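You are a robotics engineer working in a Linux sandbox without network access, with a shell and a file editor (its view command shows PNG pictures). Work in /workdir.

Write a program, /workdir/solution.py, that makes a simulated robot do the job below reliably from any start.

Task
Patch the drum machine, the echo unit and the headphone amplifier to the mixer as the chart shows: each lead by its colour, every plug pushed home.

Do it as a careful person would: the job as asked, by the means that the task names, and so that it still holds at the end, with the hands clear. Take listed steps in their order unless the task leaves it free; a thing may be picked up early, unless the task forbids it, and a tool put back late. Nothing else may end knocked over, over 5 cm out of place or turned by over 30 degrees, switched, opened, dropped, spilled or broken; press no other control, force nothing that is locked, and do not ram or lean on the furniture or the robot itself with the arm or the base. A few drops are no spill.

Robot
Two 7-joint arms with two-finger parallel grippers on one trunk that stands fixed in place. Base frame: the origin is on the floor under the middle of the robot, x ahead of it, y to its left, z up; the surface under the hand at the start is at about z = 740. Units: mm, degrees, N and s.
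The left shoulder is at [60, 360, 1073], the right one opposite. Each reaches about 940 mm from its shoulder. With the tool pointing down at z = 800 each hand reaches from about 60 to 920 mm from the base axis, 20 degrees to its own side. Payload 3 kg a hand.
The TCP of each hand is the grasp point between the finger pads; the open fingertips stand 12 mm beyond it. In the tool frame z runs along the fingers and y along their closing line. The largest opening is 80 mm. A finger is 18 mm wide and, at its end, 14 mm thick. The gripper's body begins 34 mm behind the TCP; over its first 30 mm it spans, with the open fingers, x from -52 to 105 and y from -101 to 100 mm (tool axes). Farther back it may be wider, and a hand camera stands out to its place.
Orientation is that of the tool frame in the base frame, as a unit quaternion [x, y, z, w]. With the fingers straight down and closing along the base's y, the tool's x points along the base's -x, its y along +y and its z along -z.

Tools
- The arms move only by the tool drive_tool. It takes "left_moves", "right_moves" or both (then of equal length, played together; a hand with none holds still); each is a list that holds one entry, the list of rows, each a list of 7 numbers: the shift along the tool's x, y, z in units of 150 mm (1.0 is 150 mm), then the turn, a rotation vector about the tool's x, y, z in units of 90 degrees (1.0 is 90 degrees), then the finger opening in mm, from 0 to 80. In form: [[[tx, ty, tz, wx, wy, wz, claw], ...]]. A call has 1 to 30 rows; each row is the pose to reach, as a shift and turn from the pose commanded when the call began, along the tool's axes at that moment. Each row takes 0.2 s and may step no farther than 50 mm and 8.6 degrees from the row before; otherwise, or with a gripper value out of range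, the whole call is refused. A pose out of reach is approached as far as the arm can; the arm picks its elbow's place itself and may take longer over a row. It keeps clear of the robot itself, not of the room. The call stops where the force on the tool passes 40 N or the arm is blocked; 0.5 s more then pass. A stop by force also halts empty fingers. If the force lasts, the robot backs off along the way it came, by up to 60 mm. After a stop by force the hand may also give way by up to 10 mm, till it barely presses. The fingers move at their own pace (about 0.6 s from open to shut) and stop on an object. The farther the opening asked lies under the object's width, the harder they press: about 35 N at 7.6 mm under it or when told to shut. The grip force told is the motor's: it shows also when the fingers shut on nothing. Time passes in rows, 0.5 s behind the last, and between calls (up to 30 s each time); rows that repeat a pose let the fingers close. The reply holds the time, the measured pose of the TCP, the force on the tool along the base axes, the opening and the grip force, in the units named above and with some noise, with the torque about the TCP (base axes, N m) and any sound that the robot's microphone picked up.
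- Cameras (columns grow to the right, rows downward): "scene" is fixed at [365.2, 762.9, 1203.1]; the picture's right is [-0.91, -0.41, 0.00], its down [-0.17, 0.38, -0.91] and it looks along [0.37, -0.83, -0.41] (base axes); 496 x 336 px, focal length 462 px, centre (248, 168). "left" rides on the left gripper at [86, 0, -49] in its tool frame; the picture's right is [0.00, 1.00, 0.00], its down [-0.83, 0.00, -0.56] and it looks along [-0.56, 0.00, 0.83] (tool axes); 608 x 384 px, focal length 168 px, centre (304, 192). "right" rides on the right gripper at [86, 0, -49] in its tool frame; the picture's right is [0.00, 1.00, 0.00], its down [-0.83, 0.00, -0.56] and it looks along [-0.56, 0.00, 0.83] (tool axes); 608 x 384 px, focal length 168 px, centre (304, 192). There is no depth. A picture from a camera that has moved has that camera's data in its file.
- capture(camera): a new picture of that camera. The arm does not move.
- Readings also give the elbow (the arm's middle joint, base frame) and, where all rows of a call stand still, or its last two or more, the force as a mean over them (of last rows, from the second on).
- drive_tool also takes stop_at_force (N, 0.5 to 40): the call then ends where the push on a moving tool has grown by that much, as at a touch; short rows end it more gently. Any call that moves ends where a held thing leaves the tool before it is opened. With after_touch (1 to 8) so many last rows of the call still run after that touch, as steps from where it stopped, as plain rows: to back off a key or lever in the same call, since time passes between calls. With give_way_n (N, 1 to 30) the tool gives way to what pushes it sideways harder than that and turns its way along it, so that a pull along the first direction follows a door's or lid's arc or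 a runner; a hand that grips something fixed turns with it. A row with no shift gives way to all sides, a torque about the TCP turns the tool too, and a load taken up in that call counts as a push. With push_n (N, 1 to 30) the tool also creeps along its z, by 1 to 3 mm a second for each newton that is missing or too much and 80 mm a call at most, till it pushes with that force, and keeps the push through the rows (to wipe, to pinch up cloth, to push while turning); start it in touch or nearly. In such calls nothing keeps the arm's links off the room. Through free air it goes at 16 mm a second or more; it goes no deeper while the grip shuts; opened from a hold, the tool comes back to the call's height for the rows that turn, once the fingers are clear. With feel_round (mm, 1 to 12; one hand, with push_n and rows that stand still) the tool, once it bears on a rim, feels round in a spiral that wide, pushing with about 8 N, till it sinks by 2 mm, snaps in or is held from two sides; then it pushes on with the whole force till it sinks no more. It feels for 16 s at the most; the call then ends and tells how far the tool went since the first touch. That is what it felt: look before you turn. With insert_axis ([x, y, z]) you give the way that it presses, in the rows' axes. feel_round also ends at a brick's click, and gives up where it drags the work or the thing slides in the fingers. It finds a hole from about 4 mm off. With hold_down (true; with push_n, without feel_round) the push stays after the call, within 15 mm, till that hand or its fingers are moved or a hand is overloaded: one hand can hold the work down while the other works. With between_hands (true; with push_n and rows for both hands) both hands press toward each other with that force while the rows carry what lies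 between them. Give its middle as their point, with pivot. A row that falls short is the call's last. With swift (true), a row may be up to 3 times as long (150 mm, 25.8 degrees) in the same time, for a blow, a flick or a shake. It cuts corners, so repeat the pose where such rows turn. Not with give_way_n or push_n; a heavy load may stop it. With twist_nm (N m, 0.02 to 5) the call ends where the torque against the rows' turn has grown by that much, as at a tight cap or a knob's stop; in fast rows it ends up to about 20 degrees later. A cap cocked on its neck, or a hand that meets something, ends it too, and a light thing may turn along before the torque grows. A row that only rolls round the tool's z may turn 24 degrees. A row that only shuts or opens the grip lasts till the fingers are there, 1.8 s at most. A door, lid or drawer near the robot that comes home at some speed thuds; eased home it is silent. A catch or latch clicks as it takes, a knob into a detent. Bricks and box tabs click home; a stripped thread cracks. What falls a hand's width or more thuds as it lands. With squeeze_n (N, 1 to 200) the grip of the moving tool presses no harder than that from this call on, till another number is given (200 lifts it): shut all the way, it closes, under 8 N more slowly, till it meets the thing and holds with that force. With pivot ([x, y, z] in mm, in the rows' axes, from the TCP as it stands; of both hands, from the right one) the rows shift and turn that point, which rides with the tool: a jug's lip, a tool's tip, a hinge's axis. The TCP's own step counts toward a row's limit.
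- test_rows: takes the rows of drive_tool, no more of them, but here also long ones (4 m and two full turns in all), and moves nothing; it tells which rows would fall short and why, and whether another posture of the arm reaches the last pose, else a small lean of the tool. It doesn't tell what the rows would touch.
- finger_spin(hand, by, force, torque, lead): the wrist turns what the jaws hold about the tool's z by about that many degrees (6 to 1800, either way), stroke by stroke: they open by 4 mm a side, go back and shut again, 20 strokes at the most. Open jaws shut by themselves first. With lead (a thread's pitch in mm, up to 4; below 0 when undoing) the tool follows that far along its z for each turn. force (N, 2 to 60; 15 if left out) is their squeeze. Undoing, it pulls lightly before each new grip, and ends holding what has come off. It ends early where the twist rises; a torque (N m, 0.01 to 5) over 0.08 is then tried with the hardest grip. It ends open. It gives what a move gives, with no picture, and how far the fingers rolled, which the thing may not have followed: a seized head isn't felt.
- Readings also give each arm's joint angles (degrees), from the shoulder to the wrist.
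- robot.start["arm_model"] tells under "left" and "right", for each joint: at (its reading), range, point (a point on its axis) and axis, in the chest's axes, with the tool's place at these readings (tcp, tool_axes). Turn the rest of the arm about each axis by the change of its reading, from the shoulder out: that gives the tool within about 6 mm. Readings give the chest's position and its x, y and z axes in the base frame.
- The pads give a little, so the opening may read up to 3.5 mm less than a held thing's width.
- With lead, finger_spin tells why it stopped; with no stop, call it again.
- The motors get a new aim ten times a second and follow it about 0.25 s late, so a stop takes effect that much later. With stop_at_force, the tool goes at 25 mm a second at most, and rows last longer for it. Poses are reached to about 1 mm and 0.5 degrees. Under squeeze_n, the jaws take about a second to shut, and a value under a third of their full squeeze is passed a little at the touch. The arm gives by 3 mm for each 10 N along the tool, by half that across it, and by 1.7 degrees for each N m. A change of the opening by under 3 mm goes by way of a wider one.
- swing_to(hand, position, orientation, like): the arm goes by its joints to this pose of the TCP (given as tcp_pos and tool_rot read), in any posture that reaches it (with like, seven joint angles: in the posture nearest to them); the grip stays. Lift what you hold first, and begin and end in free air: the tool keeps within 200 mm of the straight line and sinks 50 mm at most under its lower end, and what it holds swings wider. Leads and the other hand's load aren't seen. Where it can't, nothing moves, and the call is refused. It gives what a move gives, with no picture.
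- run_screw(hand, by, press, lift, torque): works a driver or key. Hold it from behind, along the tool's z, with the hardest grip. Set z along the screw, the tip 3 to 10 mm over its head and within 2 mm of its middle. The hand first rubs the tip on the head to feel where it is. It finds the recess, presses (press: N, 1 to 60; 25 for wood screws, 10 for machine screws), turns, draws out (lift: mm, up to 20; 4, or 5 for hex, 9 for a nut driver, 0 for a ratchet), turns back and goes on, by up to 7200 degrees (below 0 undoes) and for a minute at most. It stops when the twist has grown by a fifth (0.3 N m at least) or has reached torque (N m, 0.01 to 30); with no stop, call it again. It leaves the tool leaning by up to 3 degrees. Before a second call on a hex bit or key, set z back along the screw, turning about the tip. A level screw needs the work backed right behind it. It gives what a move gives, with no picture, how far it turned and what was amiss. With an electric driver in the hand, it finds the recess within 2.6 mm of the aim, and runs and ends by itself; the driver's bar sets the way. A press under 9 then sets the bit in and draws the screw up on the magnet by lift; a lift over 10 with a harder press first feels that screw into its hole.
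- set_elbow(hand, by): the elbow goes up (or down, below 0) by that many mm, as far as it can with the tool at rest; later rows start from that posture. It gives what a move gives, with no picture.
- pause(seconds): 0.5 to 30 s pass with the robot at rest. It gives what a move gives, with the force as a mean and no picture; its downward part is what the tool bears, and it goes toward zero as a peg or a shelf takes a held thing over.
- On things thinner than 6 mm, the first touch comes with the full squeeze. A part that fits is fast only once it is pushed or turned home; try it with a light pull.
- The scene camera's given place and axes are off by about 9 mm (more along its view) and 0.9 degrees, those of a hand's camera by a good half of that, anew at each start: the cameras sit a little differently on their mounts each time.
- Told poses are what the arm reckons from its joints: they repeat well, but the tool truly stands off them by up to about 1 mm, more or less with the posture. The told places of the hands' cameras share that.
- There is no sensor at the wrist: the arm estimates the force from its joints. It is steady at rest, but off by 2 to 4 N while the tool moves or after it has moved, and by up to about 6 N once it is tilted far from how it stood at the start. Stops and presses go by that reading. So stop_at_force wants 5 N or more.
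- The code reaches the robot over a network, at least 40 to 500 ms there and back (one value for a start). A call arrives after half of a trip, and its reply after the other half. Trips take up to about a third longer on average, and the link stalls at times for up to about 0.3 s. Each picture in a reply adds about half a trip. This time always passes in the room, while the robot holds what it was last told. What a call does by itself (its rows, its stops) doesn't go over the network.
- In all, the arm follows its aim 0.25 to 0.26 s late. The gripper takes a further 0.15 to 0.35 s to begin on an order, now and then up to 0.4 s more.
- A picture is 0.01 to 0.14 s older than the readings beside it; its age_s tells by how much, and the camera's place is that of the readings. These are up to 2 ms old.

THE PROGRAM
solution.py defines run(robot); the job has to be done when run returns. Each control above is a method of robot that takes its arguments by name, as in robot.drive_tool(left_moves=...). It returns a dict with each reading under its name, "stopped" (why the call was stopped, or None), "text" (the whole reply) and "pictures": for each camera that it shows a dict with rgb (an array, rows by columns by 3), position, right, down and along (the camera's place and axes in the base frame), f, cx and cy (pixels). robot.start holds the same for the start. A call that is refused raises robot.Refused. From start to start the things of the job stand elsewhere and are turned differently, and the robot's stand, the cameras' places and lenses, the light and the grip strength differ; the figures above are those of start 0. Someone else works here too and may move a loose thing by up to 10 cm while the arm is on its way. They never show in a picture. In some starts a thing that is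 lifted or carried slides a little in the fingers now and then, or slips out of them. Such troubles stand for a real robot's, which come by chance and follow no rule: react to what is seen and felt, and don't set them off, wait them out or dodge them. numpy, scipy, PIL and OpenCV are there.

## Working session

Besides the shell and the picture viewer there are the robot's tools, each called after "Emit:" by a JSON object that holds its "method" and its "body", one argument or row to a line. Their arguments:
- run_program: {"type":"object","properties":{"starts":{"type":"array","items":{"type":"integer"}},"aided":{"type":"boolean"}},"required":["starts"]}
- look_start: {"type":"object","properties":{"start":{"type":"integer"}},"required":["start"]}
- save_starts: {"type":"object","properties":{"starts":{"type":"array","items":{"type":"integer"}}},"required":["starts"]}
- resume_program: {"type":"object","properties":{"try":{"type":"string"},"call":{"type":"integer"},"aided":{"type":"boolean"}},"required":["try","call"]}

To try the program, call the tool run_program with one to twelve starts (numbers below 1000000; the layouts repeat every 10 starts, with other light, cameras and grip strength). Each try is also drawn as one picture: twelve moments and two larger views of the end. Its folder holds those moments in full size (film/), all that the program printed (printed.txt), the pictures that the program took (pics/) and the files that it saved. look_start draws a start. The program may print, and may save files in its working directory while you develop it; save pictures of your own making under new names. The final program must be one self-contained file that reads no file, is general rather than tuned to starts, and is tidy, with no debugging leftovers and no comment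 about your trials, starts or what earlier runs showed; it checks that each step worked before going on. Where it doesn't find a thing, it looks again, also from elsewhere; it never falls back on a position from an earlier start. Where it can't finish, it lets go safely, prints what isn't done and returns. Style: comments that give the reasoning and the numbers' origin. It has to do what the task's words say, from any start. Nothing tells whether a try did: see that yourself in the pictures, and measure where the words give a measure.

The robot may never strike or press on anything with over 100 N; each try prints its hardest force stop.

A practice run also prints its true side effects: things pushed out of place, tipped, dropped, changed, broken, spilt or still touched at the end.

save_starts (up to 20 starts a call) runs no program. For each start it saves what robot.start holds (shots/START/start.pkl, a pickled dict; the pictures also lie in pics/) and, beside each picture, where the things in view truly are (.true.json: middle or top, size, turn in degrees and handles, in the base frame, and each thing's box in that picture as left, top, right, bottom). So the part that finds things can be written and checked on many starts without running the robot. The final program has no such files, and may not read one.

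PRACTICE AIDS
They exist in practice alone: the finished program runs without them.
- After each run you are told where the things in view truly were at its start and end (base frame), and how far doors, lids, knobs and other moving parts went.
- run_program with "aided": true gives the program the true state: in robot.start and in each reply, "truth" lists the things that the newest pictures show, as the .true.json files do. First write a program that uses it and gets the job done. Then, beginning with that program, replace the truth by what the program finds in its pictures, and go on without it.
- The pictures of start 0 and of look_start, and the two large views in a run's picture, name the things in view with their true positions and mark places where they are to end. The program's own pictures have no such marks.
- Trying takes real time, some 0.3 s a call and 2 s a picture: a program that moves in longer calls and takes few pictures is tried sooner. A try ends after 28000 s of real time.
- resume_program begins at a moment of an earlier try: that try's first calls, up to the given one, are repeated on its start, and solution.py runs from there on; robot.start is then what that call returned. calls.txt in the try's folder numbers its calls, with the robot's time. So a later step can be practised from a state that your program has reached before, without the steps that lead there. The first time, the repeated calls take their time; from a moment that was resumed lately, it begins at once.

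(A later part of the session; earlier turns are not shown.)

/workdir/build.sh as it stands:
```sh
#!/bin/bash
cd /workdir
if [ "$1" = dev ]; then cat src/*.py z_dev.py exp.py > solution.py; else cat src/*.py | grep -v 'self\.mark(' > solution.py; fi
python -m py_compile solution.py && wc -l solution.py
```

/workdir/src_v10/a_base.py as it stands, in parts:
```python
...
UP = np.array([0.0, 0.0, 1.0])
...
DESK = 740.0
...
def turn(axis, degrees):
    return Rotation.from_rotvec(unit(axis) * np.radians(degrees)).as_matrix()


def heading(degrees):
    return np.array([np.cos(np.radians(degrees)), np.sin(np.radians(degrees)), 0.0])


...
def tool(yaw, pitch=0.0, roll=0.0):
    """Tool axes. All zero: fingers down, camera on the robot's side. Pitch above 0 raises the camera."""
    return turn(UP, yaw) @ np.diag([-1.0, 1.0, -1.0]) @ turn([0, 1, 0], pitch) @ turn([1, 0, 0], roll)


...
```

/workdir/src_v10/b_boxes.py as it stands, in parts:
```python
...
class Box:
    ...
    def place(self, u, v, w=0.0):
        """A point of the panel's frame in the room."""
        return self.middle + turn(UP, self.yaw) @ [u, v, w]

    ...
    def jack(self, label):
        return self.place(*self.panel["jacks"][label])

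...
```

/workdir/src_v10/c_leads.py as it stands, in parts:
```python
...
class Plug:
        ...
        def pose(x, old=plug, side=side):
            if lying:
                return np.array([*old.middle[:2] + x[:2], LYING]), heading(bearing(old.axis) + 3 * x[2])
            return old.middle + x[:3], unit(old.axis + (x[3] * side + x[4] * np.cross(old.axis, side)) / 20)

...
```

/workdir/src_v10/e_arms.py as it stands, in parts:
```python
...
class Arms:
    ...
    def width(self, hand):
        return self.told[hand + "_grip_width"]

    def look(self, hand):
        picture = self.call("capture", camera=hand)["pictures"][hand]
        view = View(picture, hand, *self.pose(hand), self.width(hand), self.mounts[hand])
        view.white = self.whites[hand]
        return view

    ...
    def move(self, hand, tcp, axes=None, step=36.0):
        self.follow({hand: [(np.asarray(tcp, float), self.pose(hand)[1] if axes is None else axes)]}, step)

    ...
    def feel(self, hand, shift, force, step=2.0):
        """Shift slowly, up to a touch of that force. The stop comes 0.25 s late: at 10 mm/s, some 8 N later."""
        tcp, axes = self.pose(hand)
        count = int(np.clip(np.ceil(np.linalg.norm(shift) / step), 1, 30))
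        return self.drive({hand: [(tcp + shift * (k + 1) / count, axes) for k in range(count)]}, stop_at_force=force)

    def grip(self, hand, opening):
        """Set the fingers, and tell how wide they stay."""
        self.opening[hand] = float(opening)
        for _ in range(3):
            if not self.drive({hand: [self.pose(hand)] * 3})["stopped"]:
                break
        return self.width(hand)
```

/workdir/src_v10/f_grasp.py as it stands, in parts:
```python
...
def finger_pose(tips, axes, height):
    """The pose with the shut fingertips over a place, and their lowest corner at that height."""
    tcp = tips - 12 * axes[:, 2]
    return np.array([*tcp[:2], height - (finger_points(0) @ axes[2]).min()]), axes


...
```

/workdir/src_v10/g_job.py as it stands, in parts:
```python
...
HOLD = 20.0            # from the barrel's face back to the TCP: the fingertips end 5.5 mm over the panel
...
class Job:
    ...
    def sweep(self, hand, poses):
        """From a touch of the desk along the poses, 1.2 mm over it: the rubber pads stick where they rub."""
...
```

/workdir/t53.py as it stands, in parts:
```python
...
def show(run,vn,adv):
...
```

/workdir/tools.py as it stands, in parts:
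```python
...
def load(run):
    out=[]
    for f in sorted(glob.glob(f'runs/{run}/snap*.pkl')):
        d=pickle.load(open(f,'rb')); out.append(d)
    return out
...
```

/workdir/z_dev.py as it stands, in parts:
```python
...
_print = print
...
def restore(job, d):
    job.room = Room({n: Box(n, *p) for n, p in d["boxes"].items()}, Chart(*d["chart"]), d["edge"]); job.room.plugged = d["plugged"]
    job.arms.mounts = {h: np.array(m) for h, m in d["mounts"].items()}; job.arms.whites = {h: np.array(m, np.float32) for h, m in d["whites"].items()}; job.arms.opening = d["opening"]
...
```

View /workdir/runs/044_start80/film.png

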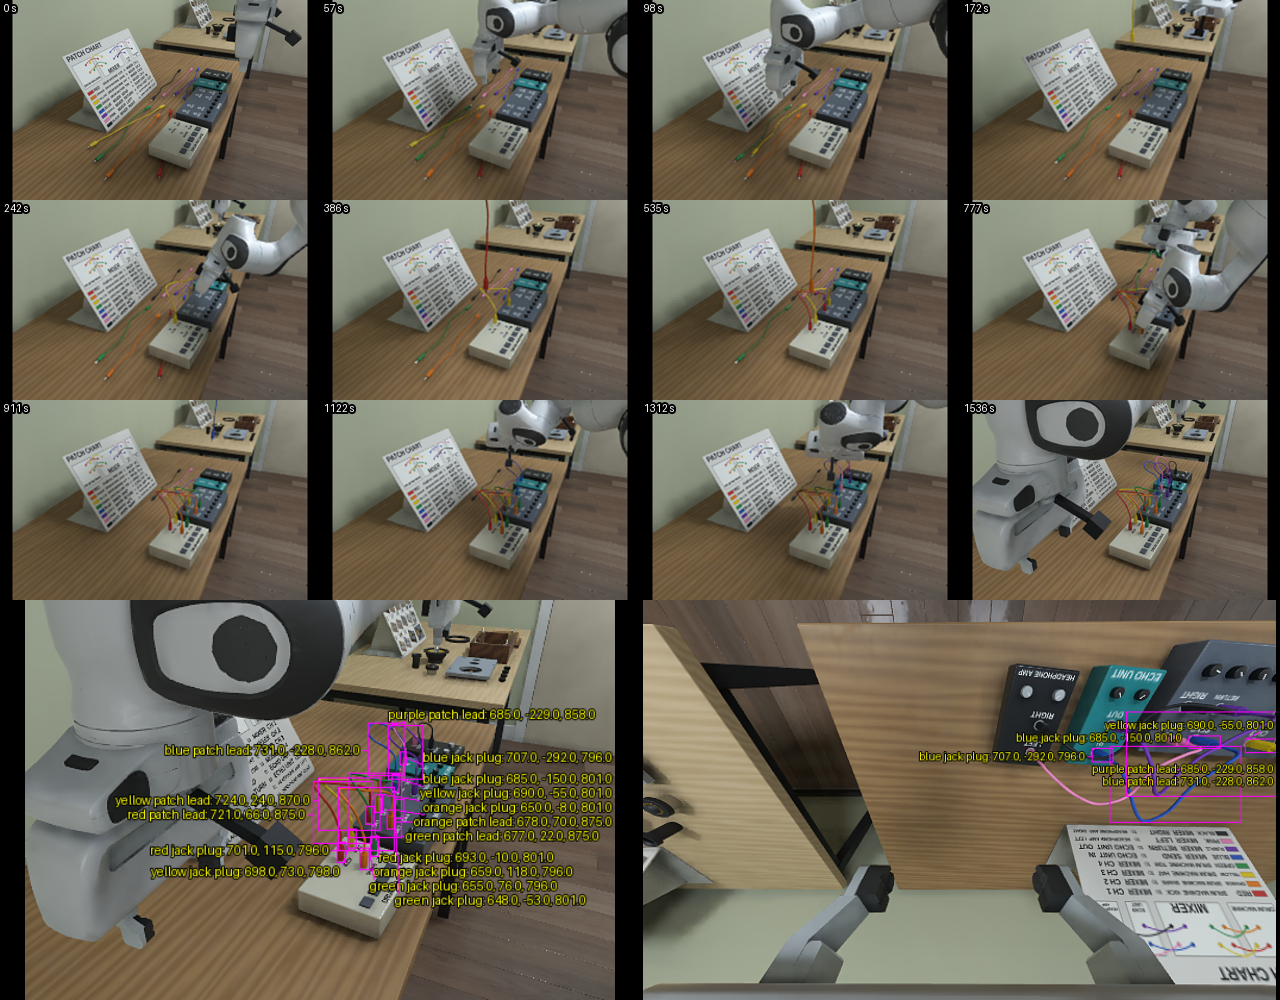

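```bash
cd /workdir && ls runs/042_start70/state*; sed -n 161,182p runs/042_start70/calls.txt | tr '\n' ';' | sed 's/ s drive_tool/d/g; s/ s capture/C/g'; echo; cat runs/044_start80/pics/163_left.json | head -c 600; cat > exp.py <<'E'
def run(robot):
    t = robot.start
    _print(t["text"][:1500])
    for hand in ("right",):
        r = robot.capture(camera=hand)
        _print([(x["centre"], x["yaw"], x["tilt"]) for x in r["truth"] if "yellow jack" in x["name"]])
E
./build.sh dev
```

```text
runs/042_start70/state0035.pkl
runs/042_start70/state0056.pkl
runs/042_start70/state0152.pkl
runs/042_start70/state0177.pkl
runs/042_start70/state0270.pkl
runs/042_start70/state0362.pkl
runs/042_start70/state0468.pkl
runs/042_start70/state0570.pkl
runs/042_start70/state0663.pkl
runs/042_start70/state0760.pkl
161 280.9d;162 282.3 s swing_to;163 285.2d;164 288.9d;165 294.1d;166 296.3d;167 297.9d;168 299.9d;169 300.8d;170 305.6d;171 307.4d;172 309.7d;173 311.7d;174 312.9d;175 314.6d;176 319.1d;177 320.8d;178 325.4d;179 325.5C;180 327.5d;181 327.6C;182 329.5d;
1981 solution.pycat: runs/044_start80/pics/163_left.json: No such file or directory
```

```bash
cd /workdir && python - <<'E'
import pickle
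d=pickle.load(open('runs/042_start70/state0152.pkl','rb'))
open('exp.py','w').write(f'''def run(robot):
    job = Job(robot); restore(job, {d!r}); arms = job.arms; arms.opening = dict(left=0.0, right=0.0)
'''+'''    def show(tag, r=None):
        heard = r and (r.get("heard"), r.get("stopped"))
        F = arms.told["right_ft_force"], arms.told["left_ft_force"], arms.told["right_wrist_torque"]
        v = arms.look("right", tag)
        p = [(x["centre"], x["tilt"], (np.array(x["centre"]) - v.tcp) @ v.tool) for x in v.truth if "yellow jack" in x["name"] and x["centre"][1] > 0]
        _print(tag, arms.pose("right")[0], arms.pose("left")[0], arms.width("right"), F, heard, p)
    show("start")
    box = job.room.boxes["drum machine"]; side = 1; helper = "right"; hand = "left"; ahead = heading(box.yaw); depth = 48
    tcp, axes = arms.pose(helper); _print(box.jack("HAT") + HOLD * UP); jack = tcp - HOLD * UP
    tips = box.place(box.half[0] - depth - 38, side * (box.half[1] + 20))
    stroke = [finger_pose(tips + way * ahead, tool(box.yaw - 90 * side, -25), DESK - 3) for way in (0, depth + 56)]
    feet = box.place(12 - box.half[0], 0, DESK - box.middle[2])
    tip = turn(heading(box.yaw + 90), -9); roll = turn(ahead, 13 * side) @ tip
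    arms.move(helper, feet + tip @ (jack - feet) + roll @ (HOLD * UP), roll @ axes, step=3); show("lifted")
    job.sweep(hand, stroke); show("swept")
    arms.move(helper, tcp + 2 * UP, axes, step=3); show("back")
    show("felt", arms.feel(helper, -14 * UP, 14))
    show("felt2", arms.feel(helper, -14 * UP, 16))
    arms.grip(helper, 20); show("open")
''')
E
./build.sh dev
```

```text
1996 solution.py
```

Emit:
{"method": "resume_program", "body": {
  "try": "044_start80",
  "call": 170,
  "aided": true
}}

```text
start 80: the program ran to its end; ended at 315 s after 16 calls; force stops 1, the hardest at 40 N; side effects: mix red lead is still touched; mix yellow lead is still touched; picture: runs/045_start80/film.png
truly, at the start (base frame, mm): red patch lead middle [716.0, 115.0, 743.0]; red jack plug middle [669.0, 277.0, 747.0], turned 109.0 degrees; red jack plug middle [763.0, -48.0, 746.0], turned -1.0 degrees; orange patch lead middle [800.0, 170.0, 743.0]; orange jack plug middle [803.0, 338.0, 746.0], turned 178.0 degrees; orange jack plug middle [797.0, 1.0, 746.0], turned 0.0 degrees; yellow patch lead middle [871.0, 89.0, 745.0]; yellow jack plug middle [928.0, 249.0, 746.0], turned 165.0 degrees; yellow jack plug middle [811.0, -69.0, 746.0], turned -19.0 degrees; green patch lead middle [870.0, 126.0, 743.0]; green jack plug middle [871.0, 293.0, 746.0], turned -21.0 degrees; green jack plug middle [860.0, -39.0, 746.0], turned -47.0 degrees; blue patch lead middle [767.0, -347.0, 744.0]; blue jack plug middle [749.0, -179.0, 746.0], turned -178.0 degrees; blue jack plug middle [783.0, -515.0, 746.0], turned -6.0 degrees; purple patch lead middle [766.0, -368.0, 743.0]
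truly, at the end (base frame, mm): red patch lead middle [751.0, 110.0, 743.0]; red jack plug middle [773.0, 276.0, 746.0], turned 175.0 degrees; red jack plug middle [764.0, -57.0, 746.0], turned -159.0 degrees; orange patch lead middle [800.0, 170.0, 743.0]; orange jack plug middle [803.0, 338.0, 746.0], turned 178.0 degrees; orange jack plug middle [797.0, 1.0, 746.0], turned 0.0 degrees; yellow patch lead middle [729.0, 26.0, 860.0]; yellow jack plug middle [699.0, 74.0, 796.0], turned -94.0 degrees; yellow jack plug middle [691.0, -55.0, 801.0], turned 132.0 degrees; green patch lead middle [868.0, 125.0, 743.0]; green jack plug middle [866.0, 293.0, 746.0], turned 91.0 degrees; green jack plug middle [860.0, -40.0, 746.0], turned -177.0 degrees; blue patch lead middle [767.0, -347.0, 744.0]; blue jack plug middle [749.0, -179.0, 746.0], turned -178.0 degrees; blue jack plug middle [783.0, -515.0, 746.0], turned -6.0 degrees; purple patch lead middle [766.0, -368.0, 743.0]
start [699.6  73.1 805.5] [648.5 244.1 755.2] 11.2 ([-2.5, -0.2, 0.8], [-1.3, 1.8, 5.0], [0.07, -0.16, 0.23]) None [([699.0, 73.0, 797.0], 1, array([ 3.8, -0.1,  7.6]))]
[700.2  73.5 806.6]
lifted [687.9  70.2 819.4] [648.6 244.1 755.2] 11.4 ([-0.4, 1.3, -5.4], [-1.8, 2.4, 5.7], [-0.76, -0.13, -0.18]) None [([689.0, 72.0, 811.0], 14, array([3.6, 0.1, 7.9]))]
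swept [689.   69.6 817.3] [752.1 236.8 757.4] 11.4 ([1.5, 0.6, -3.5], [0.7, -0.6, 0.0], [-0.63, 0.08, -0.12]) None [([690.0, 71.0, 809.0], 13, array([ 3.5, -0.2,  7.7]))]
back [698.3  73.4 806.7] [752.4 236.7 757.4] 11.2 ([-1.7, 0.1, -6.6], [0.2, -0.6, -0.5], [0.02, -0.06, 0.15]) None [([698.0, 74.0, 798.0], 0, array([3.6, 0.4, 7.9]))]
felt [699.1  73.5 804.7] [752.3 236.6 757.6] 11.2 ([-4.7, -0.7, -1.7], [2.1, 0.1, 1.3], [-0.03, -0.2, 0.16]) (None, "stopped in row 7 (right hand): the force on the tool changed by as much as was asked; the commanded pose now lies on the row's line, as far along as the tool got") [([699.0, 74.0, 796.0], 0, array([3.4, 0.4, 8. ]))]
felt2 [699.   73.5 804.7] [752.3 236.6 757.6] 11.2 ([-3.2, -0.3, 0.3], [2.0, -0.3, 1.2], [-0.08, 0.04, 0.05]) (None, "stopped in row 6 (right hand): the force on the tool changed by as much as was asked; the commanded pose now lies on the row's line, as far along as the tool got") [([699.0, 74.0, 796.0], 0, array([3.3, 0.4, 8. ]))]
open [699.   73.5 804.8] [752.3 236.5 757.5] 20.3 ([-1.6, 1.1, -0.6], [2.0, -0.5, 1.2], [-0.13, -0.06, 0.08]) None [([699.0, 74.0, 796.0], 0, array([3.4, 0.4, 8.1]))]
```

```bash
cd /workdir && cat runs/045_start80/log.txt; cat runs/045_start80/calls.txt | tail -18 | tr '\n' ';'; cat > exp.py <<'E'
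def run(robot):
    t = robot.start
    _print(t["text"][:900])
    r = robot.capture(camera="right")
    _print([(x["centre"], x["yaw"], x["tilt"]) for x in r["truth"] if "yellow jack" in x["name"]])
E
./build.sh dev
```

```text
  rubbed t=302 c=5
169 296.3 s drive_tool;170 297.9 s drive_tool;171 297.9 s capture;172 299.9 s drive_tool;173 300.0 s capture;174 300.8 s drive_tool;175 301.8 s drive_tool;176 303.0 s drive_tool;177 307.8 s drive_tool;178 307.9 s capture;179 309.5 s drive_tool;180 309.5 s capture;181 311.7 s drive_tool;182 311.8 s capture;183 313.6 s drive_tool;184 313.7 s capture;185 315.3 s drive_tool;186 315.3 s capture;1980 solution.py
```

Emit:
{"method": "resume_program", "body": {
  "try": "044_start80",
  "call": 177,
  "aided": true
}}

```text
start 80: the program ran to its end; ended at 311 s after 1 calls; force stops 1, the hardest at 40 N; side effects: mix yellow lead a is still touched; mix red lead is still touched; mix yellow lead is still touched; picture: runs/046_start80/film.png
truly, at the start (base frame, mm): red patch lead middle [716.0, 115.0, 743.0]; red jack plug middle [669.0, 277.0, 747.0], turned 109.0 degrees; red jack plug middle [763.0, -48.0, 746.0], turned -1.0 degrees; orange patch lead middle [800.0, 170.0, 743.0]; orange jack plug middle [803.0, 338.0, 746.0], turned 178.0 degrees; orange jack plug middle [797.0, 1.0, 746.0], turned 0.0 degrees; yellow patch lead middle [871.0, 89.0, 745.0]; yellow jack plug middle [928.0, 249.0, 746.0], turned 165.0 degrees; yellow jack plug middle [811.0, -69.0, 746.0], turned -19.0 degrees; green patch lead middle [870.0, 126.0, 743.0]; green jack plug middle [871.0, 293.0, 746.0], turned -21.0 degrees; green jack plug middle [860.0, -39.0, 746.0], turned -47.0 degrees; blue patch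 lead middle [767.0, -347.0, 744.0]; blue jack plug middle [749.0, -179.0, 746.0], turned -178.0 degrees; blue jack plug middle [783.0, -515.0, 746.0], turned -6.0 degrees; purple patch lead middle [766.0, -368.0, 743.0]
truly, at the end (base frame, mm): red patch lead middle [751.0, 108.0, 743.0]; red jack plug middle [770.0, 275.0, 746.0], turned 168.0 degrees; orange patch lead middle [800.0, 170.0, 743.0]; orange jack plug middle [803.0, 338.0, 746.0], turned 178.0 degrees; orange jack plug middle [797.0, 1.0, 746.0], turned 0.0 degrees; yellow patch lead middle [730.0, 25.0, 861.0]; yellow jack plug middle [699.0, 73.0, 798.0], turned -94.0 degrees; yellow jack plug middle [691.0, -55.0, 801.0], turned 132.0 degrees; green patch lead middle [868.0, 125.0, 743.0]; green jack plug middle [866.0, 293.0, 746.0], turned 91.0 degrees; green jack plug middle [860.0, -40.0, 746.0], turned -177.0 degrees; black jack plug middle [873.0, -457.0, 746.0], turned 5.0 degrees; drum machine middle [659.0, 136.0, 764.0], turned -94.0 degrees; mixer middle [642.0, -102.0, 770.0], turned -93.0 degrees; patch chart middle [1014.0, -44.0, 873.0], turned -91.0 degrees
t: 311.1
left_tcp_pos: [752.1, 236.3, 757.8]
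left_tool_rot: [0.714, 0.667, -0.158, 0.147]
left_ft_force: [0.9, -0.9, -0.6]
left_wrist_torque: [0.04, 0.15, 0.01]
left_grip_width: 0.0
left_gripper_force: 0.0
left_joint angles: [-12.8, 56.4, 22.9, 86.7, 9.0, 41.0, -100.2]
left_elbow: [364.9, 396.1, 1185.0]
right_tcp_pos: [699.1, 73.0, 806.2]
right_tool_rot: [0.035, 0.981, 0.003, 0.19]
right_ft_force: [-2.4, -2.0, -6.6]
right_wrist_torque: [0.08, -0.15, 0.22]
right_grip_width: 11.2
right_gripper_force: 36.9
right_joint angles: [32.7, 53.2, 2.7, 82.1, -30.5, 30.1, 62.8]
right_elbow: [312.1, -193.0, 1196.1]
right joints allow a turn about the tool's z of: [100.0, -280.0]
chest position: [0.0, -0.1, 1072.9]
chest axes: [[1.0, 0.0, -0.0001], [0.0, 1.0, 0.0], [0.0001, 0.0, 1.0]]
stops so far: 1, the hardest at 40 N
stopped in row 7 (right hand): the force on the tool changed by as much as was ask
[([699.0, 73.0, 798.0], -94.0, 0), ([691.0, -55.0, 801.0], 132.0, 1)]
```

```bash
cd /workdir; ls; cat build.sh; wc -l src/*; cat exp.py | head -80
```

```text
__pycache__
a.txt
b.txt
build.sh
cal.pkl
cal0.pkl
cal0.py
crop.py
dev.py
drops.py
e1.py
e2.py
ed.py
exp.py
ik.py
kin.py
lib0.py
mk2.py
mkres.py
mont.py
pics
plugs.pkl
runs
seg.py
shots
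sim1.txt
solution.py
src
src_v1
src_v10
src_v2
src_v3
src_v4
src_v5
src_v6
src_v7
src_v8
src_v9
start0
sv.py
t1.py
t10.py
t11.py
t12.py
t13.py
t14.py
t15.py
t16.py
t17.py
t18.py
t19.py
t2.py
t20.py
t21.py
t22.py
t23.py
t24.py
t25.py
t26.py
t27.py
t28.py
t29.py
t3.py
t30.py
t31.py
t32.py
t33.py
t34.py
t35.py
t36.py
t37.py
t38.py
t39.py
t4.py
t40.py
t41.py
t42.py
t43.py
t44.py
t45.py
t46.py
t47.py
t48.py
t5.py
t50.py
t51.py
t52.py
t53.py
t54.py
t55.py
t56.py
t57.py
t58.py
t59.py
t6.py
t60.py
t61.py
t62.py
t63.py
t64.py
t65.py
t66.py
t67.py
t68.py
t69.py
t7.py
t70.py
t8.py
t9.py
tidy1.py
tidy2.py
tools.py
tr.py
v
z_dev.py
#!/bin/bash
cd /workdir
if [ "$1" = dev ]; then cat src/*.py z_dev.py exp.py > solution.py; else cat src/*.py | grep -v 'self\.mark(' > solution.py; fi
python -m py_compile solution.py && wc -l solution.py
    99 src/a_base.py
   194 src/b_boxes.py
   276 src/c_leads.py
   124 src/d_room.py
   200 src/e_arms.py
   212 src/f_grasp.py
   774 src/g_job.py
  1879 total
def run(robot):
    t = robot.start
    _print(t["text"][:900])
    r = robot.capture(camera="right")
    _print([(x["centre"], x["yaw"], x["tilt"]) for x in r["truth"] if "yellow jack" in x["name"]])
```

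```bash
cd /workdir; cat src/g_job.py
```

```text
# ---------------------------------------------------------------- the job

# The chart, back row of jacks first: the hand leans over the front row to reach it.
PATCH = {
    "yellow": (("drum machine", "HAT"), ("mixer", "CH 3")),
    "red": (("drum machine", "KICK"), ("mixer", "CH 1")),
    "orange": (("drum machine", "SNARE"), ("mixer", "CH 2")),
    "green": (("drum machine", "TOM"), ("mixer", "CH 4")),
    "blue": (("echo unit", "IN"), ("mixer", "SEND")),
    "pink": (("headphone amp", "LEFT"), ("mixer", "LEFT")),
    "purple": (("echo unit", "OUT"), ("mixer", "RETURN")),
    "black": (("headphone amp", "RIGHT"), ("mixer", "RIGHT")),
}

# Poses (x, y, z, yaw, pitch, roll) for the left and the right hand that show the desk from many sides.
SURVEY = [
    ((680, 260, 900, 0, 15, 0), (680, -240, 900, 0, 15, 0)),
    ((690, 90, 900, 0, 15, 0), (690, -420, 900, 0, 15, 0)),
    ((790, 240, 900, 0, 0, 0), (790, -260, 900, 0, 0, 0)),
    ((720, 150, 880, -80, 10, 0), (720, -330, 880, 80, 10, 0)),
    ((700, 230, 920, 60, 10, -15), (700, -300, 920, -60, 10, 15)),
    ((640, 150, 860, 0, -15, 0), (640, -300, 860, 0, -15, 0)),
    ((740, 30, 930, 0, 0, 0), (740, -450, 930, 0, 0, 0)),
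    ((740, 350, 930, 0, 0, 0), (740, -130, 930, 0, 0, 0)),
]
CRUISE = DESK + 240.0  # over the loops of plugged leads
LEAN = 22.0            # of the hand as it plugs in: the cable passes the palm, the camera clears the knobs
HOLD = 20.0            # from the barrel's face back to the TCP: the fingertips end 5.5 mm over the panel
TIP_UP = 12.0          # of a plug that is handed over
LEAD = 338.0           # from barrel to barrel
HANDING = -102.0       # where a handed plug's pin points, for the left hand: across the desk, a little to the front


def from_behind(axis, camera):
    """Tool axes that hold a plug as for plugging in, with the camera to the given side of it."""
    camera = unit(camera - axis * (camera @ axis))
    return np.column_stack([camera, np.cross(axis, camera), axis]) @ turn([0, 1, 0], -LEAN)


def across(axis, toward):
    """Tool axes that pinch a pin from the side, slanting 10 degrees to its barrel, the camera on the pin's side."""
    toward = unit(toward - axis * (toward @ axis))
    return np.column_stack([axis, np.cross(toward, axis), toward]) @ turn([0, 1, 0], -10)


def on_barrel(width):
    """The pads give a little: the 12 mm barrel reads 11, a pin or a cable 2.5."""
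    return 9.3 < width < 12.8


class Job:
    def __init__(self, robot):
        self.arms = Arms(robot)
        self.room = None
        self.missed = {colour: [] for colour in PATCH}        # colour: kinds of grip and places where they failed
        self.ready = set()                                    # leads that were seen to lie handily for their turn
        self.offsets = {hand: np.zeros(3) for hand in HANDS}  # hand: TCP from the hole when the pin is in it

    # ------------------------------------------------------------ getting about

    def route(self, hand, tcp, axes, height=CRUISE):
        """Up, across and down."""
        here, now = self.arms.pose(hand)
        corners = [within_reach(hand, [*here[:2], max(here[2], height)], now),
                   within_reach(hand, [*tcp[:2], max(tcp[2], height)], axes)]
        return corners + [(np.array(tcp, float), axes)]

    def travel(self, hand, tcp, axes, height=CRUISE):
        self.arms.follow({hand: self.route(hand, tcp, axes, height)})

    def park(self, *hands):
        """Out to the side. The elbow creeps round from move to move, and is put back on top here."""
        places = {hand: np.array([690.0, 520 * SIDE[hand], 1030.0]) for hand in hands}
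        self.arms.follow({hand: self.route(hand, places[hand], tool(0)) for hand in hands})
        for hand in hands:
            if abs(self.arms.joints(hand)[2]) > 10:
                self.arms.swing(hand, places[hand], tool(0), like=[-14, 20, 0, 105, 0, 55, -14])

    # ------------------------------------------------------------ looking

    def survey(self, shift):
        """Find the boxes, the chart and the desk's edge, and calibrate the cameras, from SURVEY's poses so shifted."""
        views = []
        for poses in SURVEY:
            self.arms.follow({hand: [within_reach(hand, np.add(p[:3], shift), tool(*p[3:]))]
                              for hand, p in zip(HANDS, poses)})
            views += [self.arms.look(hand) for hand in HANDS]
        # Each finder takes the views that face what it looks for.
        boxes = find_boxes(views[:4] + views[10:])
        if len(boxes) < len(PANELS):
            raise Trouble("not all four boxes were found")
        self.arms.mounts, self.arms.whites, boxes = calibrate(views, boxes)
        for view in views:
            view.white = self.arms.whites[view.hand]
        chart = find_chart([views[i] for i in (2, 3, 4, 5, 12, 15)], boxes)
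        if chart is None:
            raise Trouble("the chart was not found")
        self.room = Room(boxes, chart, find_desk_edge([views[i] for i in (0, 1, 2, 3, 10, 11)], boxes))

    def scan(self, hand, places):
        """Look down at the desk from these places of the TCP."""
        views = []
        self.arms.opening[hand] = 80.0
        for place in places:
            self.travel(hand, *within_reach(hand, place, tool(0)), place[2] if views else CRUISE)
            views.append(self.arms.look(hand))
        return views

    def loose_plugs(self, views, colour, low, high):
        """Without the plugs that are in, the chart's print, and dark things beyond the desk or a lead's length."""
        room, tethered = self.room, len(self.open_ends(colour)) == 1

        def from_boxes(points):
            return np.min([box.distance(points) for box in room.boxes.values()], 0)

        def possible(points):
            fine = (room.chart.distance(points) > 8) & room.on_desk(points, 10)
            for key, plugged in room.plugged.items():
                gap = np.linalg.norm(points - room.jack(key) - BARREL * UP, axis=-1)
                fine &= (gap > 45) & (gap < LEAD - 30) if plugged == colour else gap > 22
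            if colour == "black":
                # Shadows and the edges of dark casings pass for it.
                fine &= (from_boxes(points) > 14) & (tethered | (points[..., 2] < LYING + 25))
            return fine
        # A plug that has fallen among the patched leads shows only in part, and matches less well.
        plugs = find_plugs(views, room.boxes, colour, low, high, possible, 0.4 if tethered else 0.7)
        # One that stands pin down on a panel is in a jack, even where none is expected.
        return [plug for plug in plugs if plug.axis[2] > -0.85 or from_boxes(plug.at(BARREL)) > 6]

    def search(self, hand, colour, jack, wide):
        """The loose plugs of a colour and the views that show them: first where the lead is likely to lie."""
        side, edge = SIDE[hand], self.room.edge
        places = [(790, jack[1] + side * out, DESK + 180) for out in (270, 160, 30, -110)]
        views, ys = self.scan(hand, places), [place[1] for place in places]
        plugs = self.loose_plugs(views, colour, (edge, min(ys) - 130, LYING), (980, max(ys) + 130, LYING + 20))
        if wide or not plugs:
            ys = jack[1] + side * np.array([-200, -70, 60, 190, 320])
            views += self.scan(hand, [(660, y, CRUISE) for y in ys] + [(780, y, CRUISE) for y in ys[::-2]])
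            for box in self.room.boxes.values():
                self.room.track(box, [v for v in views if np.linalg.norm(v.eye - box.middle) < 300])
            plugs = self.loose_plugs(views, colour, (edge, jack[1] - 450, LYING), (980, jack[1] + 450, DESK + 100))
        if not plugs:
            raise Trouble(f"no loose {colour} plug in sight")
        return plugs, views

    # ------------------------------------------------------------ a lead under a box

    def trapping_box(self, views, colour, plugs):
        """The box that stands on this lead, its side, and how far from its back the cable goes in; or None."""
        if colour == "black":
            return None  # the shadow along a casing would pass for it
        depths = np.arange(0.0, 90)
        for box, side in itertools.product(self.room.boxes.values(), (-1, 1)):
            # One plug lies beside the box, and its cable heads for it.
            if not any(box.distance(p.middle) < 170 and side * box.local(p.middle)[1] > box.half[1]
                       and box.local(p.middle)[0] < box.half[0] and side * p.axis[1] > 0 for p in plugs):
                continue
            wall = np.array([[box.place(box.half[0] - depth, side * (box.half[1] + out)) for depth in depths]
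                             for out in (4, 6)])
            wall[..., 2] = DESK + 2
            images = [colour_maps(v)[colour] for v in views]
            shown = agreed(seen_in(views, self.room.boxes, colour, images, wall)).mean(0)
            # Short of the foot's middle, 12 mm in, a cable slides out by itself.
            if shown.max() - np.median(shown) > 0.3 and shown.argmax() > 8:
                return box, side, depths[shown.argmax()]
        return None

    def free_lead(self, box, side, depth):
        """One hand tips the box up by a plug that is home in it, while the other sweeps the cable out behind."""
        arms, hand = self.arms, "left" if side > 0 else "right"
        helper, ahead = OTHER[hand], heading(box.yaw)
        handles = [key for key in self.room.plugged if key[0] == box.name]
        if not handles:
            raise Trouble(f"the {box.name} stands on a lead and has no plug yet to lift it by")
        jack = self.room.jack(max(handles, key=lambda key: box.panel["jacks"][key[1]][0]))
        tips = box.place(box.half[0] - depth - 38, side * (box.half[1] + 20))
        stroke = [finger_pose(tips + way * ahead, tool(box.yaw - 90 * side, -25), DESK - 3) for way in (0, depth + 56)]
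        # The sweeping arm turns its elbow outward, or the other arm would keep off from it.
        above = np.array([*stroke[0][0][:2], CRUISE])
        self.travel(hand, above, stroke[0][1])
        arms.swing(hand, above, stroke[0][1], like=[-26, 17, 35, 117, 21, 47, -96])
        self.touch_down(hand, *stroke[0])
        # Turned toward its shoulder and leaning 5 degrees more, the lifting hand reaches up to 30 mm farther across.
        tcp = jack + HOLD * UP
        for turned, lean in ((0, LEAN), (20, LEAN), (30, LEAN + 5)):
            axes, onward = tool(box.yaw + side * turned, -lean), heading(box.yaw + side * turned)
            if in_reach(helper, tcp, axes):
                break
        arms.opening[helper] = 26.0
        self.travel(helper, tcp + 40 * UP - 45 * onward, axes)
        arms.follow({helper: [(tcp + 8 * UP - 22 * onward, axes), (tcp, axes)]}, step=8)
        try:
            if not on_barrel(arms.grip(helper, 0)):
                raise Trouble("the standing plug was missed")
            # The box tips 9 degrees on its front feet, 12 mm in from the edge. The plug has some
            # 8 degrees of play in its jack, so the hand rolls by more to bring the far corner up too.
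            feet = box.place(12 - box.half[0], 0, DESK - box.middle[2])
            tip = turn(heading(box.yaw + 90), -9)
            roll = turn(ahead, 13 * side) @ tip
            arms.move(helper, feet + tip @ (jack - feet) + roll @ (HOLD * UP), roll @ axes, step=3)
            self.mark("lifted", *HANDS)
            self.sweep(hand, stroke)
            self.mark("shifted", hand)
        finally:
            if self.holds(helper):
                arms.move(helper, tcp + 2 * UP, axes, step=3)
                arms.feel(helper, -14 * UP, 14)
        self.let_go(helper)
        self.park(helper)
        self.lift_off(hand, ahead)
        self.mark("back", hand)

    # ------------------------------------------------------------ taking a plug from the desk

    def touch_down(self, hand, tcp, axes):
        """Feel for the desk with the shut fingertips; 6 N is just over the force reading's error."""
        self.arms.opening[hand] = 0.0
        self.travel(hand, *within_reach(hand, tcp - 24 * axes[:, 2], axes))
        self.arms.feel(hand, tcp - self.arms.pose(hand)[0], 6, step=1.5)

    def sweep(self, hand, poses):
        """From a touch of the desk along the poses, 1.2 mm over it: the rubber pads stick where they rub."""
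        arms = self.arms
        rise = (arms.pose(hand)[0][2] - poses[0][0][2] + 1.2) * UP
        arms.move(hand, poses[0][0] + rise, poses[0][1])
        for tcp, axes in poses[1:]:
            for _ in range(4):
                if not arms.drive({hand: arms.path(hand, [(tcp + rise, axes)], 5)[:30]}, stop_at_force=12)["stopped"]:
                    break
                self.mark("rubbed", hand)
                arms.move(hand, arms.pose(hand)[0] + 1.5 * UP)
                rise += 0.8 * UP

    def lift_off(self, hand, stroke):
        """Back from what the fingers have pushed, so that they do not take it up with them."""
        tcp, axes = self.arms.pose(hand)
        way = [within_reach(hand, tcp - 4 * unit(stroke) + up * UP, axes) for up in (10, 60)]
        self.arms.follow({hand: way}, step=14)

    def rake(self, hand, poses):
        """Push a plug or its cable over the desk."""
        self.touch_down(hand, *poses[0])
        self.sweep(hand, poses)
        self.mark("raked", hand)
        self.lift_off(hand, poses[-1][0] - poses[0][0])

    def other_plugs(self, views, colour, near, reach):
        """The other leads' plugs that lie on the desk within reach (x, y) of a place."""
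        return [plug for other in PATCH if other != colour and self.open_ends(other) for plug in
                self.loose_plugs(views, other, [*near[:2] - reach, LYING], [*near[:2] + reach, LYING + 5])]

    def take(self, hand, colour, grasp, grips, clutter, overhead, fussy=False):
        """Look at the plug from close by too, grip its barrel and lift it a little; returns the grasp as made."""
        arms = self.arms
        self.missed[colour].append((grips, grasp.plug.middle))
        arms.opening[hand] = grasp.opening
        self.travel(hand, *within_reach(hand, grasp.tcp - 105 * grasp.axes[:, 2], grasp.axes))
        views = [arms.look(hand)]
        arms.move(hand, *within_reach(hand, grasp.tcp - 42 * grasp.axes[:, 2], grasp.axes))
        views.append(arms.look(hand))
        low, high = grasp.plug.middle - [18, 18, 10], grasp.plug.middle + [18, 18, 10]
        plugs = self.loose_plugs(views + overhead, colour, np.maximum(low, [0, -np.inf, LYING]), high)
        if not plugs:
            raise Trouble(f"the {colour} plug is not where it seemed from afar")
        if fussy and covered(views, self.room.boxes, colour, plugs[0]):
            raise Trouble(f"another lead lies across the {colour} plug")
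        # Fingertips that stay 4.7 mm up pass over another lead's cable, and still have the barrel's flank.
        spares = (4.7, 1.5) if grips is square_grips and crowded(views, self.room.boxes, colour, plugs[0]) else (1.5,)
< truncated lines 271-510 >
...e slack may bulge out between the open fingers, and the hand would later hook it."""
        arms, helper = self.arms, OTHER[hand]
        tcp, axes = arms.pose(helper)
        # The plug's place is best known along the helper's closing line, so the first hand closes across that.
        axis = axes @ held.axis
        behind = from_behind(axis, -np.sign(axes[0, 1]) * axes[:, 1])
        arms.opening[hand] = 50.0
        arms.move(hand, tcp - 110 * axis + 60 * behind[:, 0], behind)
        if not self.holds(helper):
            raise Trouble("the plug slipped out")
        plug, outward = Plug(tcp + axes @ held.middle, axis), behind[:, 1] * np.sign(behind[:, 1] @ axes[:, 2])
        arms.move(hand, *within_reach(hand, plug.at(BARREL - HOLD) + 40 * behind[:, 0] - 35 * behind[:, 2], behind))
        # The pin may have slid along the helper's pads. A finger has 27 mm of room toward the helper's palm.
        shift = shift_seen(arms.look(hand), colour, plug, outward)
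        self.mark("note", "shift", shift)
        plug.middle += (shift or 0) * outward
        self.retake(hand, plug, behind, 50.0 if shift is None else float(np.clip(2 * (27 + shift), 26, 40)))

    # ------------------------------------------------------------ plugging in

    def aim(self, hand, key, anchor):
        """Bring the plug over its jack, pin down, and find the hole; returns it and the tool's axes.

        Coming down on a patched lead would press it over the jack. So the hand comes down in front of the
        leads' loops and pushes them back. It crosses them nearer to the lead's other end, at anchor, for slack,
        but comes down 215 mm from there: from that far the cable rises into one arch, and does not sag onto the panel.
        """
        arms, box, jack = self.arms, self.room.boxes[key[0]], self.room.jack(key)
        axes, ahead, top = tool(box.yaw, -LEAN), heading(box.yaw), jack + 0.2 * (anchor - jack) + 200 * UP
        span, low = (jack - anchor) * [1, 1, 0], jack - 70 * ahead + 85 * UP
        far = low + max(215 - np.linalg.norm(span), 0) * unit(span)
        corners = [within_reach(hand, place, axes) for place in (top, top - 70 * ahead, far, low)]
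        if arms.pose(hand)[0][0] < jack[0] - 40:
            del corners[0]
        known = False
        for height, yaw in ((50, 0), (60, 14), (60, -14)):
            hover = jack - 30 * ahead + (HOLD + PIN + height) * UP
            corners.append(within_reach(hand, hover, tool(box.yaw + yaw, -LEAN)))
            arms.follow({hand: corners}, step=24)
            if not on_barrel(arms.width(hand)) or arms.opening[OTHER[hand]] == 0 and not self.holds(OTHER[hand]):
                raise Trouble("the plug slipped out")
            self.mark("hover", hand)
            known |= self.room.track(box, [arms.look(hand)], lost=yaw != 0)
            axes, jack, corners = tool(box.yaw + yaw, -LEAN), self.room.jack(key), []
            arms.move(hand, jack + (HOLD + PIN + 22) * UP, axes, step=16)
            hole = centre_jack(arms.look(hand), jack, 9.0)
            if hole is not None:
                box.middle += hole - jack
                return hole, axes
        # A cable hides the hole. The box's other jacks tell where it is; a box with a plug in it has been seen lately.
        if known or any(name == box.name for name, _ in self.room.plugged):
            return jack, axes
        raise Trouble(f"{key[1]} of the {key[0]} is not in sight")

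    def push_home(self, hand, hole, axes, off):
        """Lower the pin into the hole and push until the jack snaps, at about 10 N; False if it does not."""
        arms = self.arms

        def short():
            return arms.pose(hand)[0][2] - hole[2] - HOLD

        def snapped(reply):
            self.mark("push", hand, reply=reply, hole=hole)
            return "snap" in str(reply.get("heard"))

        arms.settle(hand, hole + self.offsets[hand] + off + (HOLD + PIN + 9) * UP, axes, 0.4)
        home = snapped(arms.feel(hand, -(short() + 4) * UP, 8))
        if not home and short() > 5:
            down = list(map(float, -UP @ axes))
            home = snapped(arms.drive({hand: [arms.pose(hand)] * 2}, push_n=16, feel_round=6, insert_axis=down))
            if not home and short() > 7:
                return False
        home = snapped(arms.feel(hand, -(max(short(), 0) + 14) * UP, 16)) or home
        if not home:
            # The fingertips may have met the panel first: take the barrel higher up.
            arms.grip(hand, 18)
            arms.move(hand, arms.pose(hand)[0] + 6 * UP, step=4)
            return on_barrel(arms.grip(hand, 0)) and snapped(arms.feel(hand, -20 * UP, 22))
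        # The two arms' small errors put each pin off the TCP in much the same way.
        self.offsets[hand] += np.clip((arms.pose(hand)[0] - hole - self.offsets[hand]) * [1, 1, 0], -2, 2) / 2
        return True

    def let_go(self, hand):
        """Back off a standing plug toward the robot, where its cable is not, and rise."""
        arms = self.arms
        arms.grip(hand, 20)
        tcp, axes = arms.pose(hand)
        arms.move(hand, tcp - 30 * axes[:, 2], step=10)
        arms.follow({hand: [(tcp - 90 * axes[:, 2], axes), within_reach(hand, [tcp[0] - 35, tcp[1], CRUISE], tool(0))]})

    # ------------------------------------------------------------ lead by lead

    def near_hand(self, colour):
        """The hand that plugs this lead in: the one on the side of its outer box."""
        outer, inner = PATCH[colour]
        return "left" if self.room.jack(outer)[1] > self.room.jack(inner)[1] else "right"

    def open_ends(self, colour):
        return [key for key in PATCH[colour] if key not in self.room.plugged]

    def anchor(self, colour):
        """The jack that holds the lead, or else the first one that it goes to."""
        return self.room.jack(min(PATCH[colour], key=lambda key: key not in self.room.plugged))

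    def plug_one(self, colour, wide, fussy):
        """Patch this lead, or clear the way for that. wide: look all over for it. fussy: take only a good grasp."""
        room, hand, ends = self.room, self.near_hand(colour), self.open_ends(colour)
        side, tethered, anchor = SIDE[hand], len(ends) == 1, self.anchor(colour)
        if abs(self.arms.joints(hand)[2]) > 40:
            self.park(hand)
        plugs, views = self.search(hand, colour, anchor, wide)
        trap = not tethered and self.trapping_box(views, colour, plugs)
        if trap:
            return self.free_lead(*trap)
        clutter = clutter_measure(views, room.boxes, colour)
        plans = [choose_grasp(room, hand, plug, square_grips, clutter)
                 for plug in self.untried(colour, plugs, square_grips)]
        plans = [(cost + 15 * (1 - grasp.plug.score), grasp) for cost, grasp in filter(None, plans)]
        self.mark("plans", plugs=plugs, plans=plans)
        # Under a patched lead the hand may hook it and drag its box along, so that is the last resort.
        in_the_open = [plan for plan in plans if not room.arched(plan[1].tcp)]
        if not in_the_open or fussy and not tethered and not any(handy(room, hand, plug, 5, 6.5) for plug in plugs):
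            if self.bring_in(colour, room.in_the_open(plugs) if plans else plugs, views, room, must=not in_the_open):
                return None
        if not plans:
            self.missed[colour] = []
            raise Trouble("the plug lies where the hand cannot get at it")
        grasp = min(in_the_open or plans, key=lambda plan: plan[0])[1]
        held = self.take(hand, colour, grasp, square_grips, clutter, views, fussy).held
        x, y, _ = tcp = self.arms.pose(hand)[0]
        if tethered:
            # Straight up, clear of the patched leads; the cable is long enough for that.
            place = np.array([min(anchor[0] + 20, 710), np.clip(anchor[1], -300, 300), DESK + 290])
            self.regrip(hand, held, [(x, y, DESK + 220)], place)
        else:
            # The cable stays behind the boxes until it hangs free, unless a box is in the way there.
            if all(box.local(tcp)[0] > box.half[0] or abs(box.local(tcp)[1]) > box.half[1]
                   for box in room.boxes.values()):
                x = max(x, room.back() + 45)
            # At 580 mm the lead's lower end hangs over the patched leads' loops.
            place = np.array([640.0, 180 * side, DESK + 580])
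            self.regrip(hand, held, [(x, y, DESK + up) for up in (120, 370, 570)], place)
            # The outer end goes first. The other way round, the cable would curl under the second plug.
            caught = self.catch(hand, colour)
            self.carry(hand, ends[0])
            self.plug_in(hand, colour, ends[0])
            self.hand_back(hand, colour, caught)
        self.park(OTHER[hand])
        return self.plug_in(hand, colour, ends[-1])

    def plug_in(self, hand, colour, key):
        """Put the held plug into its jack; it counts as in only once the jack was heard to snap."""
        # The barrel can sit off only across the pads' width, which lies along the box's depth.
        for off in (0, 0, 6, -6):
            hole, axes = self.aim(hand, key, self.anchor(colour))
            if self.push_home(hand, hole, axes, off * heading(self.room.boxes[key[0]].yaw)):
                self.room.plugged[key] = colour
                self.let_go(hand)
                self.mark("left", hand)
                return
            self.arms.move(hand, self.arms.pose(hand)[0] + 60 * UP, step=10)
        raise Trouble(f"the {colour} plug did not go into {key[1]}")

    def holds(self, hand):
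        return self.arms.opening[hand] == 0 and self.arms.width(hand) > 1.2

    def lay_down(self, hand, colour):
        """Put the held lead on the desk, stretched out as far as it is free."""
        room, side, free = self.room, SIDE[hand], len(self.open_ends(colour)) == 2
        outer, inner = map(room.jack, PATCH[colour])
        if hand != self.near_hand(colour):
            # The helper reaches no farther than the mixer, and stays over its plugs.
            spots, axes = [(room.back() + 55, inner[1] + 40 * side, DESK + 120)], tool(-78 * side, -45)
        else:
            # A free lead is laid from front to back, beyond the ends of the others.
            lane = room.middle + 525 * side
            spots = [(660, lane, DESK + 300), (820, lane, DESK + 48)] if free else [
                (outer[0], outer[1] + 50 * side, CRUISE), (room.back() + 40, outer[1] + 160 * side, DESK + 130),
                (room.back() + 55, outer[1] + 180 * side, DESK + 48)]
            # The hand slants toward its shoulder, to reach that far.
            axes = tool(bearing(shoulder(hand) - spots[-1]), 20)
        spots = [within_reach(hand, spot, axes) for spot in spots]
        self.arms.skirt(hand, self.route(hand, *spots[0], DESK + 570 if free else CRUISE) + spots[1:])

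    def recover(self, colour):
        """Lay down whatever is held, and bring both hands clear."""
        arms = self.arms
        keeper = max((hand for hand in HANDS if self.holds(hand)), key=arms.width, default=None)
        for hand in sorted(HANDS, key=lambda hand: hand == keeper):
            for attempt in range(3):
                try:
                    if hand == keeper and attempt < 2 and self.holds(hand):
                        self.lay_down(hand, colour)
                    if arms.opening[hand] == 0:
                        arms.grip(hand, max(arms.width(hand) + 14, 24))
                    tcp, axes = arms.pose(hand)
                    arms.move(hand, *within_reach(hand, tcp - 70 * axes[:, 2] + 30 * attempt * UP, axes), step=14)
                    self.park(hand)
                    break
                except Trouble as trouble:
                    print(f"The {hand} hand was held up on its way clear: {trouble}")

    def inspect(self):
        """Look at all panels once more: a jack whose hole shows in two pictures has lost its plug."""
        for hand in HANDS:
            keys = [key for key, colour in self.room.plugged.items() if self.near_hand(colour) == hand]
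            ys = [self.room.jack(key)[1] for key in keys]
            views = self.scan(hand, [(660, y, CRUISE) for y in np.linspace(min(ys), max(ys), 4)]) if keys else []
            self.park(hand)
            for key in keys:
                if sum(shows_open(view, self.room.jack(key)) for view in views) > 1:
                    print(f"{key[1]} of the {key[0]} is open again")
                    del self.room.plugged[key]

    def patch_all(self, most_steps):
        """A lead that has failed three times waits for the others, which may be what is in its way.
        The lead whose jacks are in front of its own waits with it."""
        column = {colour: PANELS[box]["jacks"][label][1] for colour, (_, (box, label)) in PATCH.items()}
        setbacks, steps, wide, last = dict.fromkeys(column.values(), 0), dict.fromkeys(PATCH, 0), False, None
        while todo := [colour for colour in PATCH if self.open_ends(colour) and steps[colour] < most_steps]:
            colour = min(todo, key=lambda colour: setbacks[column[colour]] // 3)
            steps[colour] += 1
            try:
                if last and self.near_hand(last) != self.near_hand(colour):
                    self.park(self.near_hand(last))
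                if steps[colour] == 1:
                    self.make_ready(colour)
                self.plug_one(colour, wide and colour == last, fussy=steps[colour] < 3)
                wide = False
            except (Trouble, ValueError) as trouble:  # ValueError: a fit had nothing to go on
                print(f"{colour} lead: {trouble}")
                self.mark("trouble", *HANDS)
                self.recover(colour)
                setbacks[column[colour]] += 1
                wide = True
            last = colour


def run(robot):
    job = Job(robot)
    try:
        # What is not found at first is looked for again from a little higher and to either side.
        for shift in ((0, 0, 0), (-25, 45, 25), (-25, -45, 25)):
            try:
                job.survey(shift)
                break
            except (Trouble, ValueError) as trouble:
                print(f"Looking over the desk: {trouble}")
        job.park(*HANDS)
        if job.room is None:
            print("Not done: the boxes were not found, so no lead is patched.")
            return
        # A second round takes up what the first gave up on, or what has come out again.
        for most_steps in (9, 5):
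            job.patch_all(most_steps)
            job.park(*HANDS)
            job.inspect()
            if not any(map(job.open_ends, PATCH)):
                print("All eight leads are patched.")
                return
    except Trouble as trouble:
        print(f"The arms were held up: {trouble}")
    for colour in PATCH:
        for box, label in job.open_ends(colour) if job.room else PATCH[colour]:
            print(f"Not done: the {colour} lead is not in {label} of the {box}.")
```

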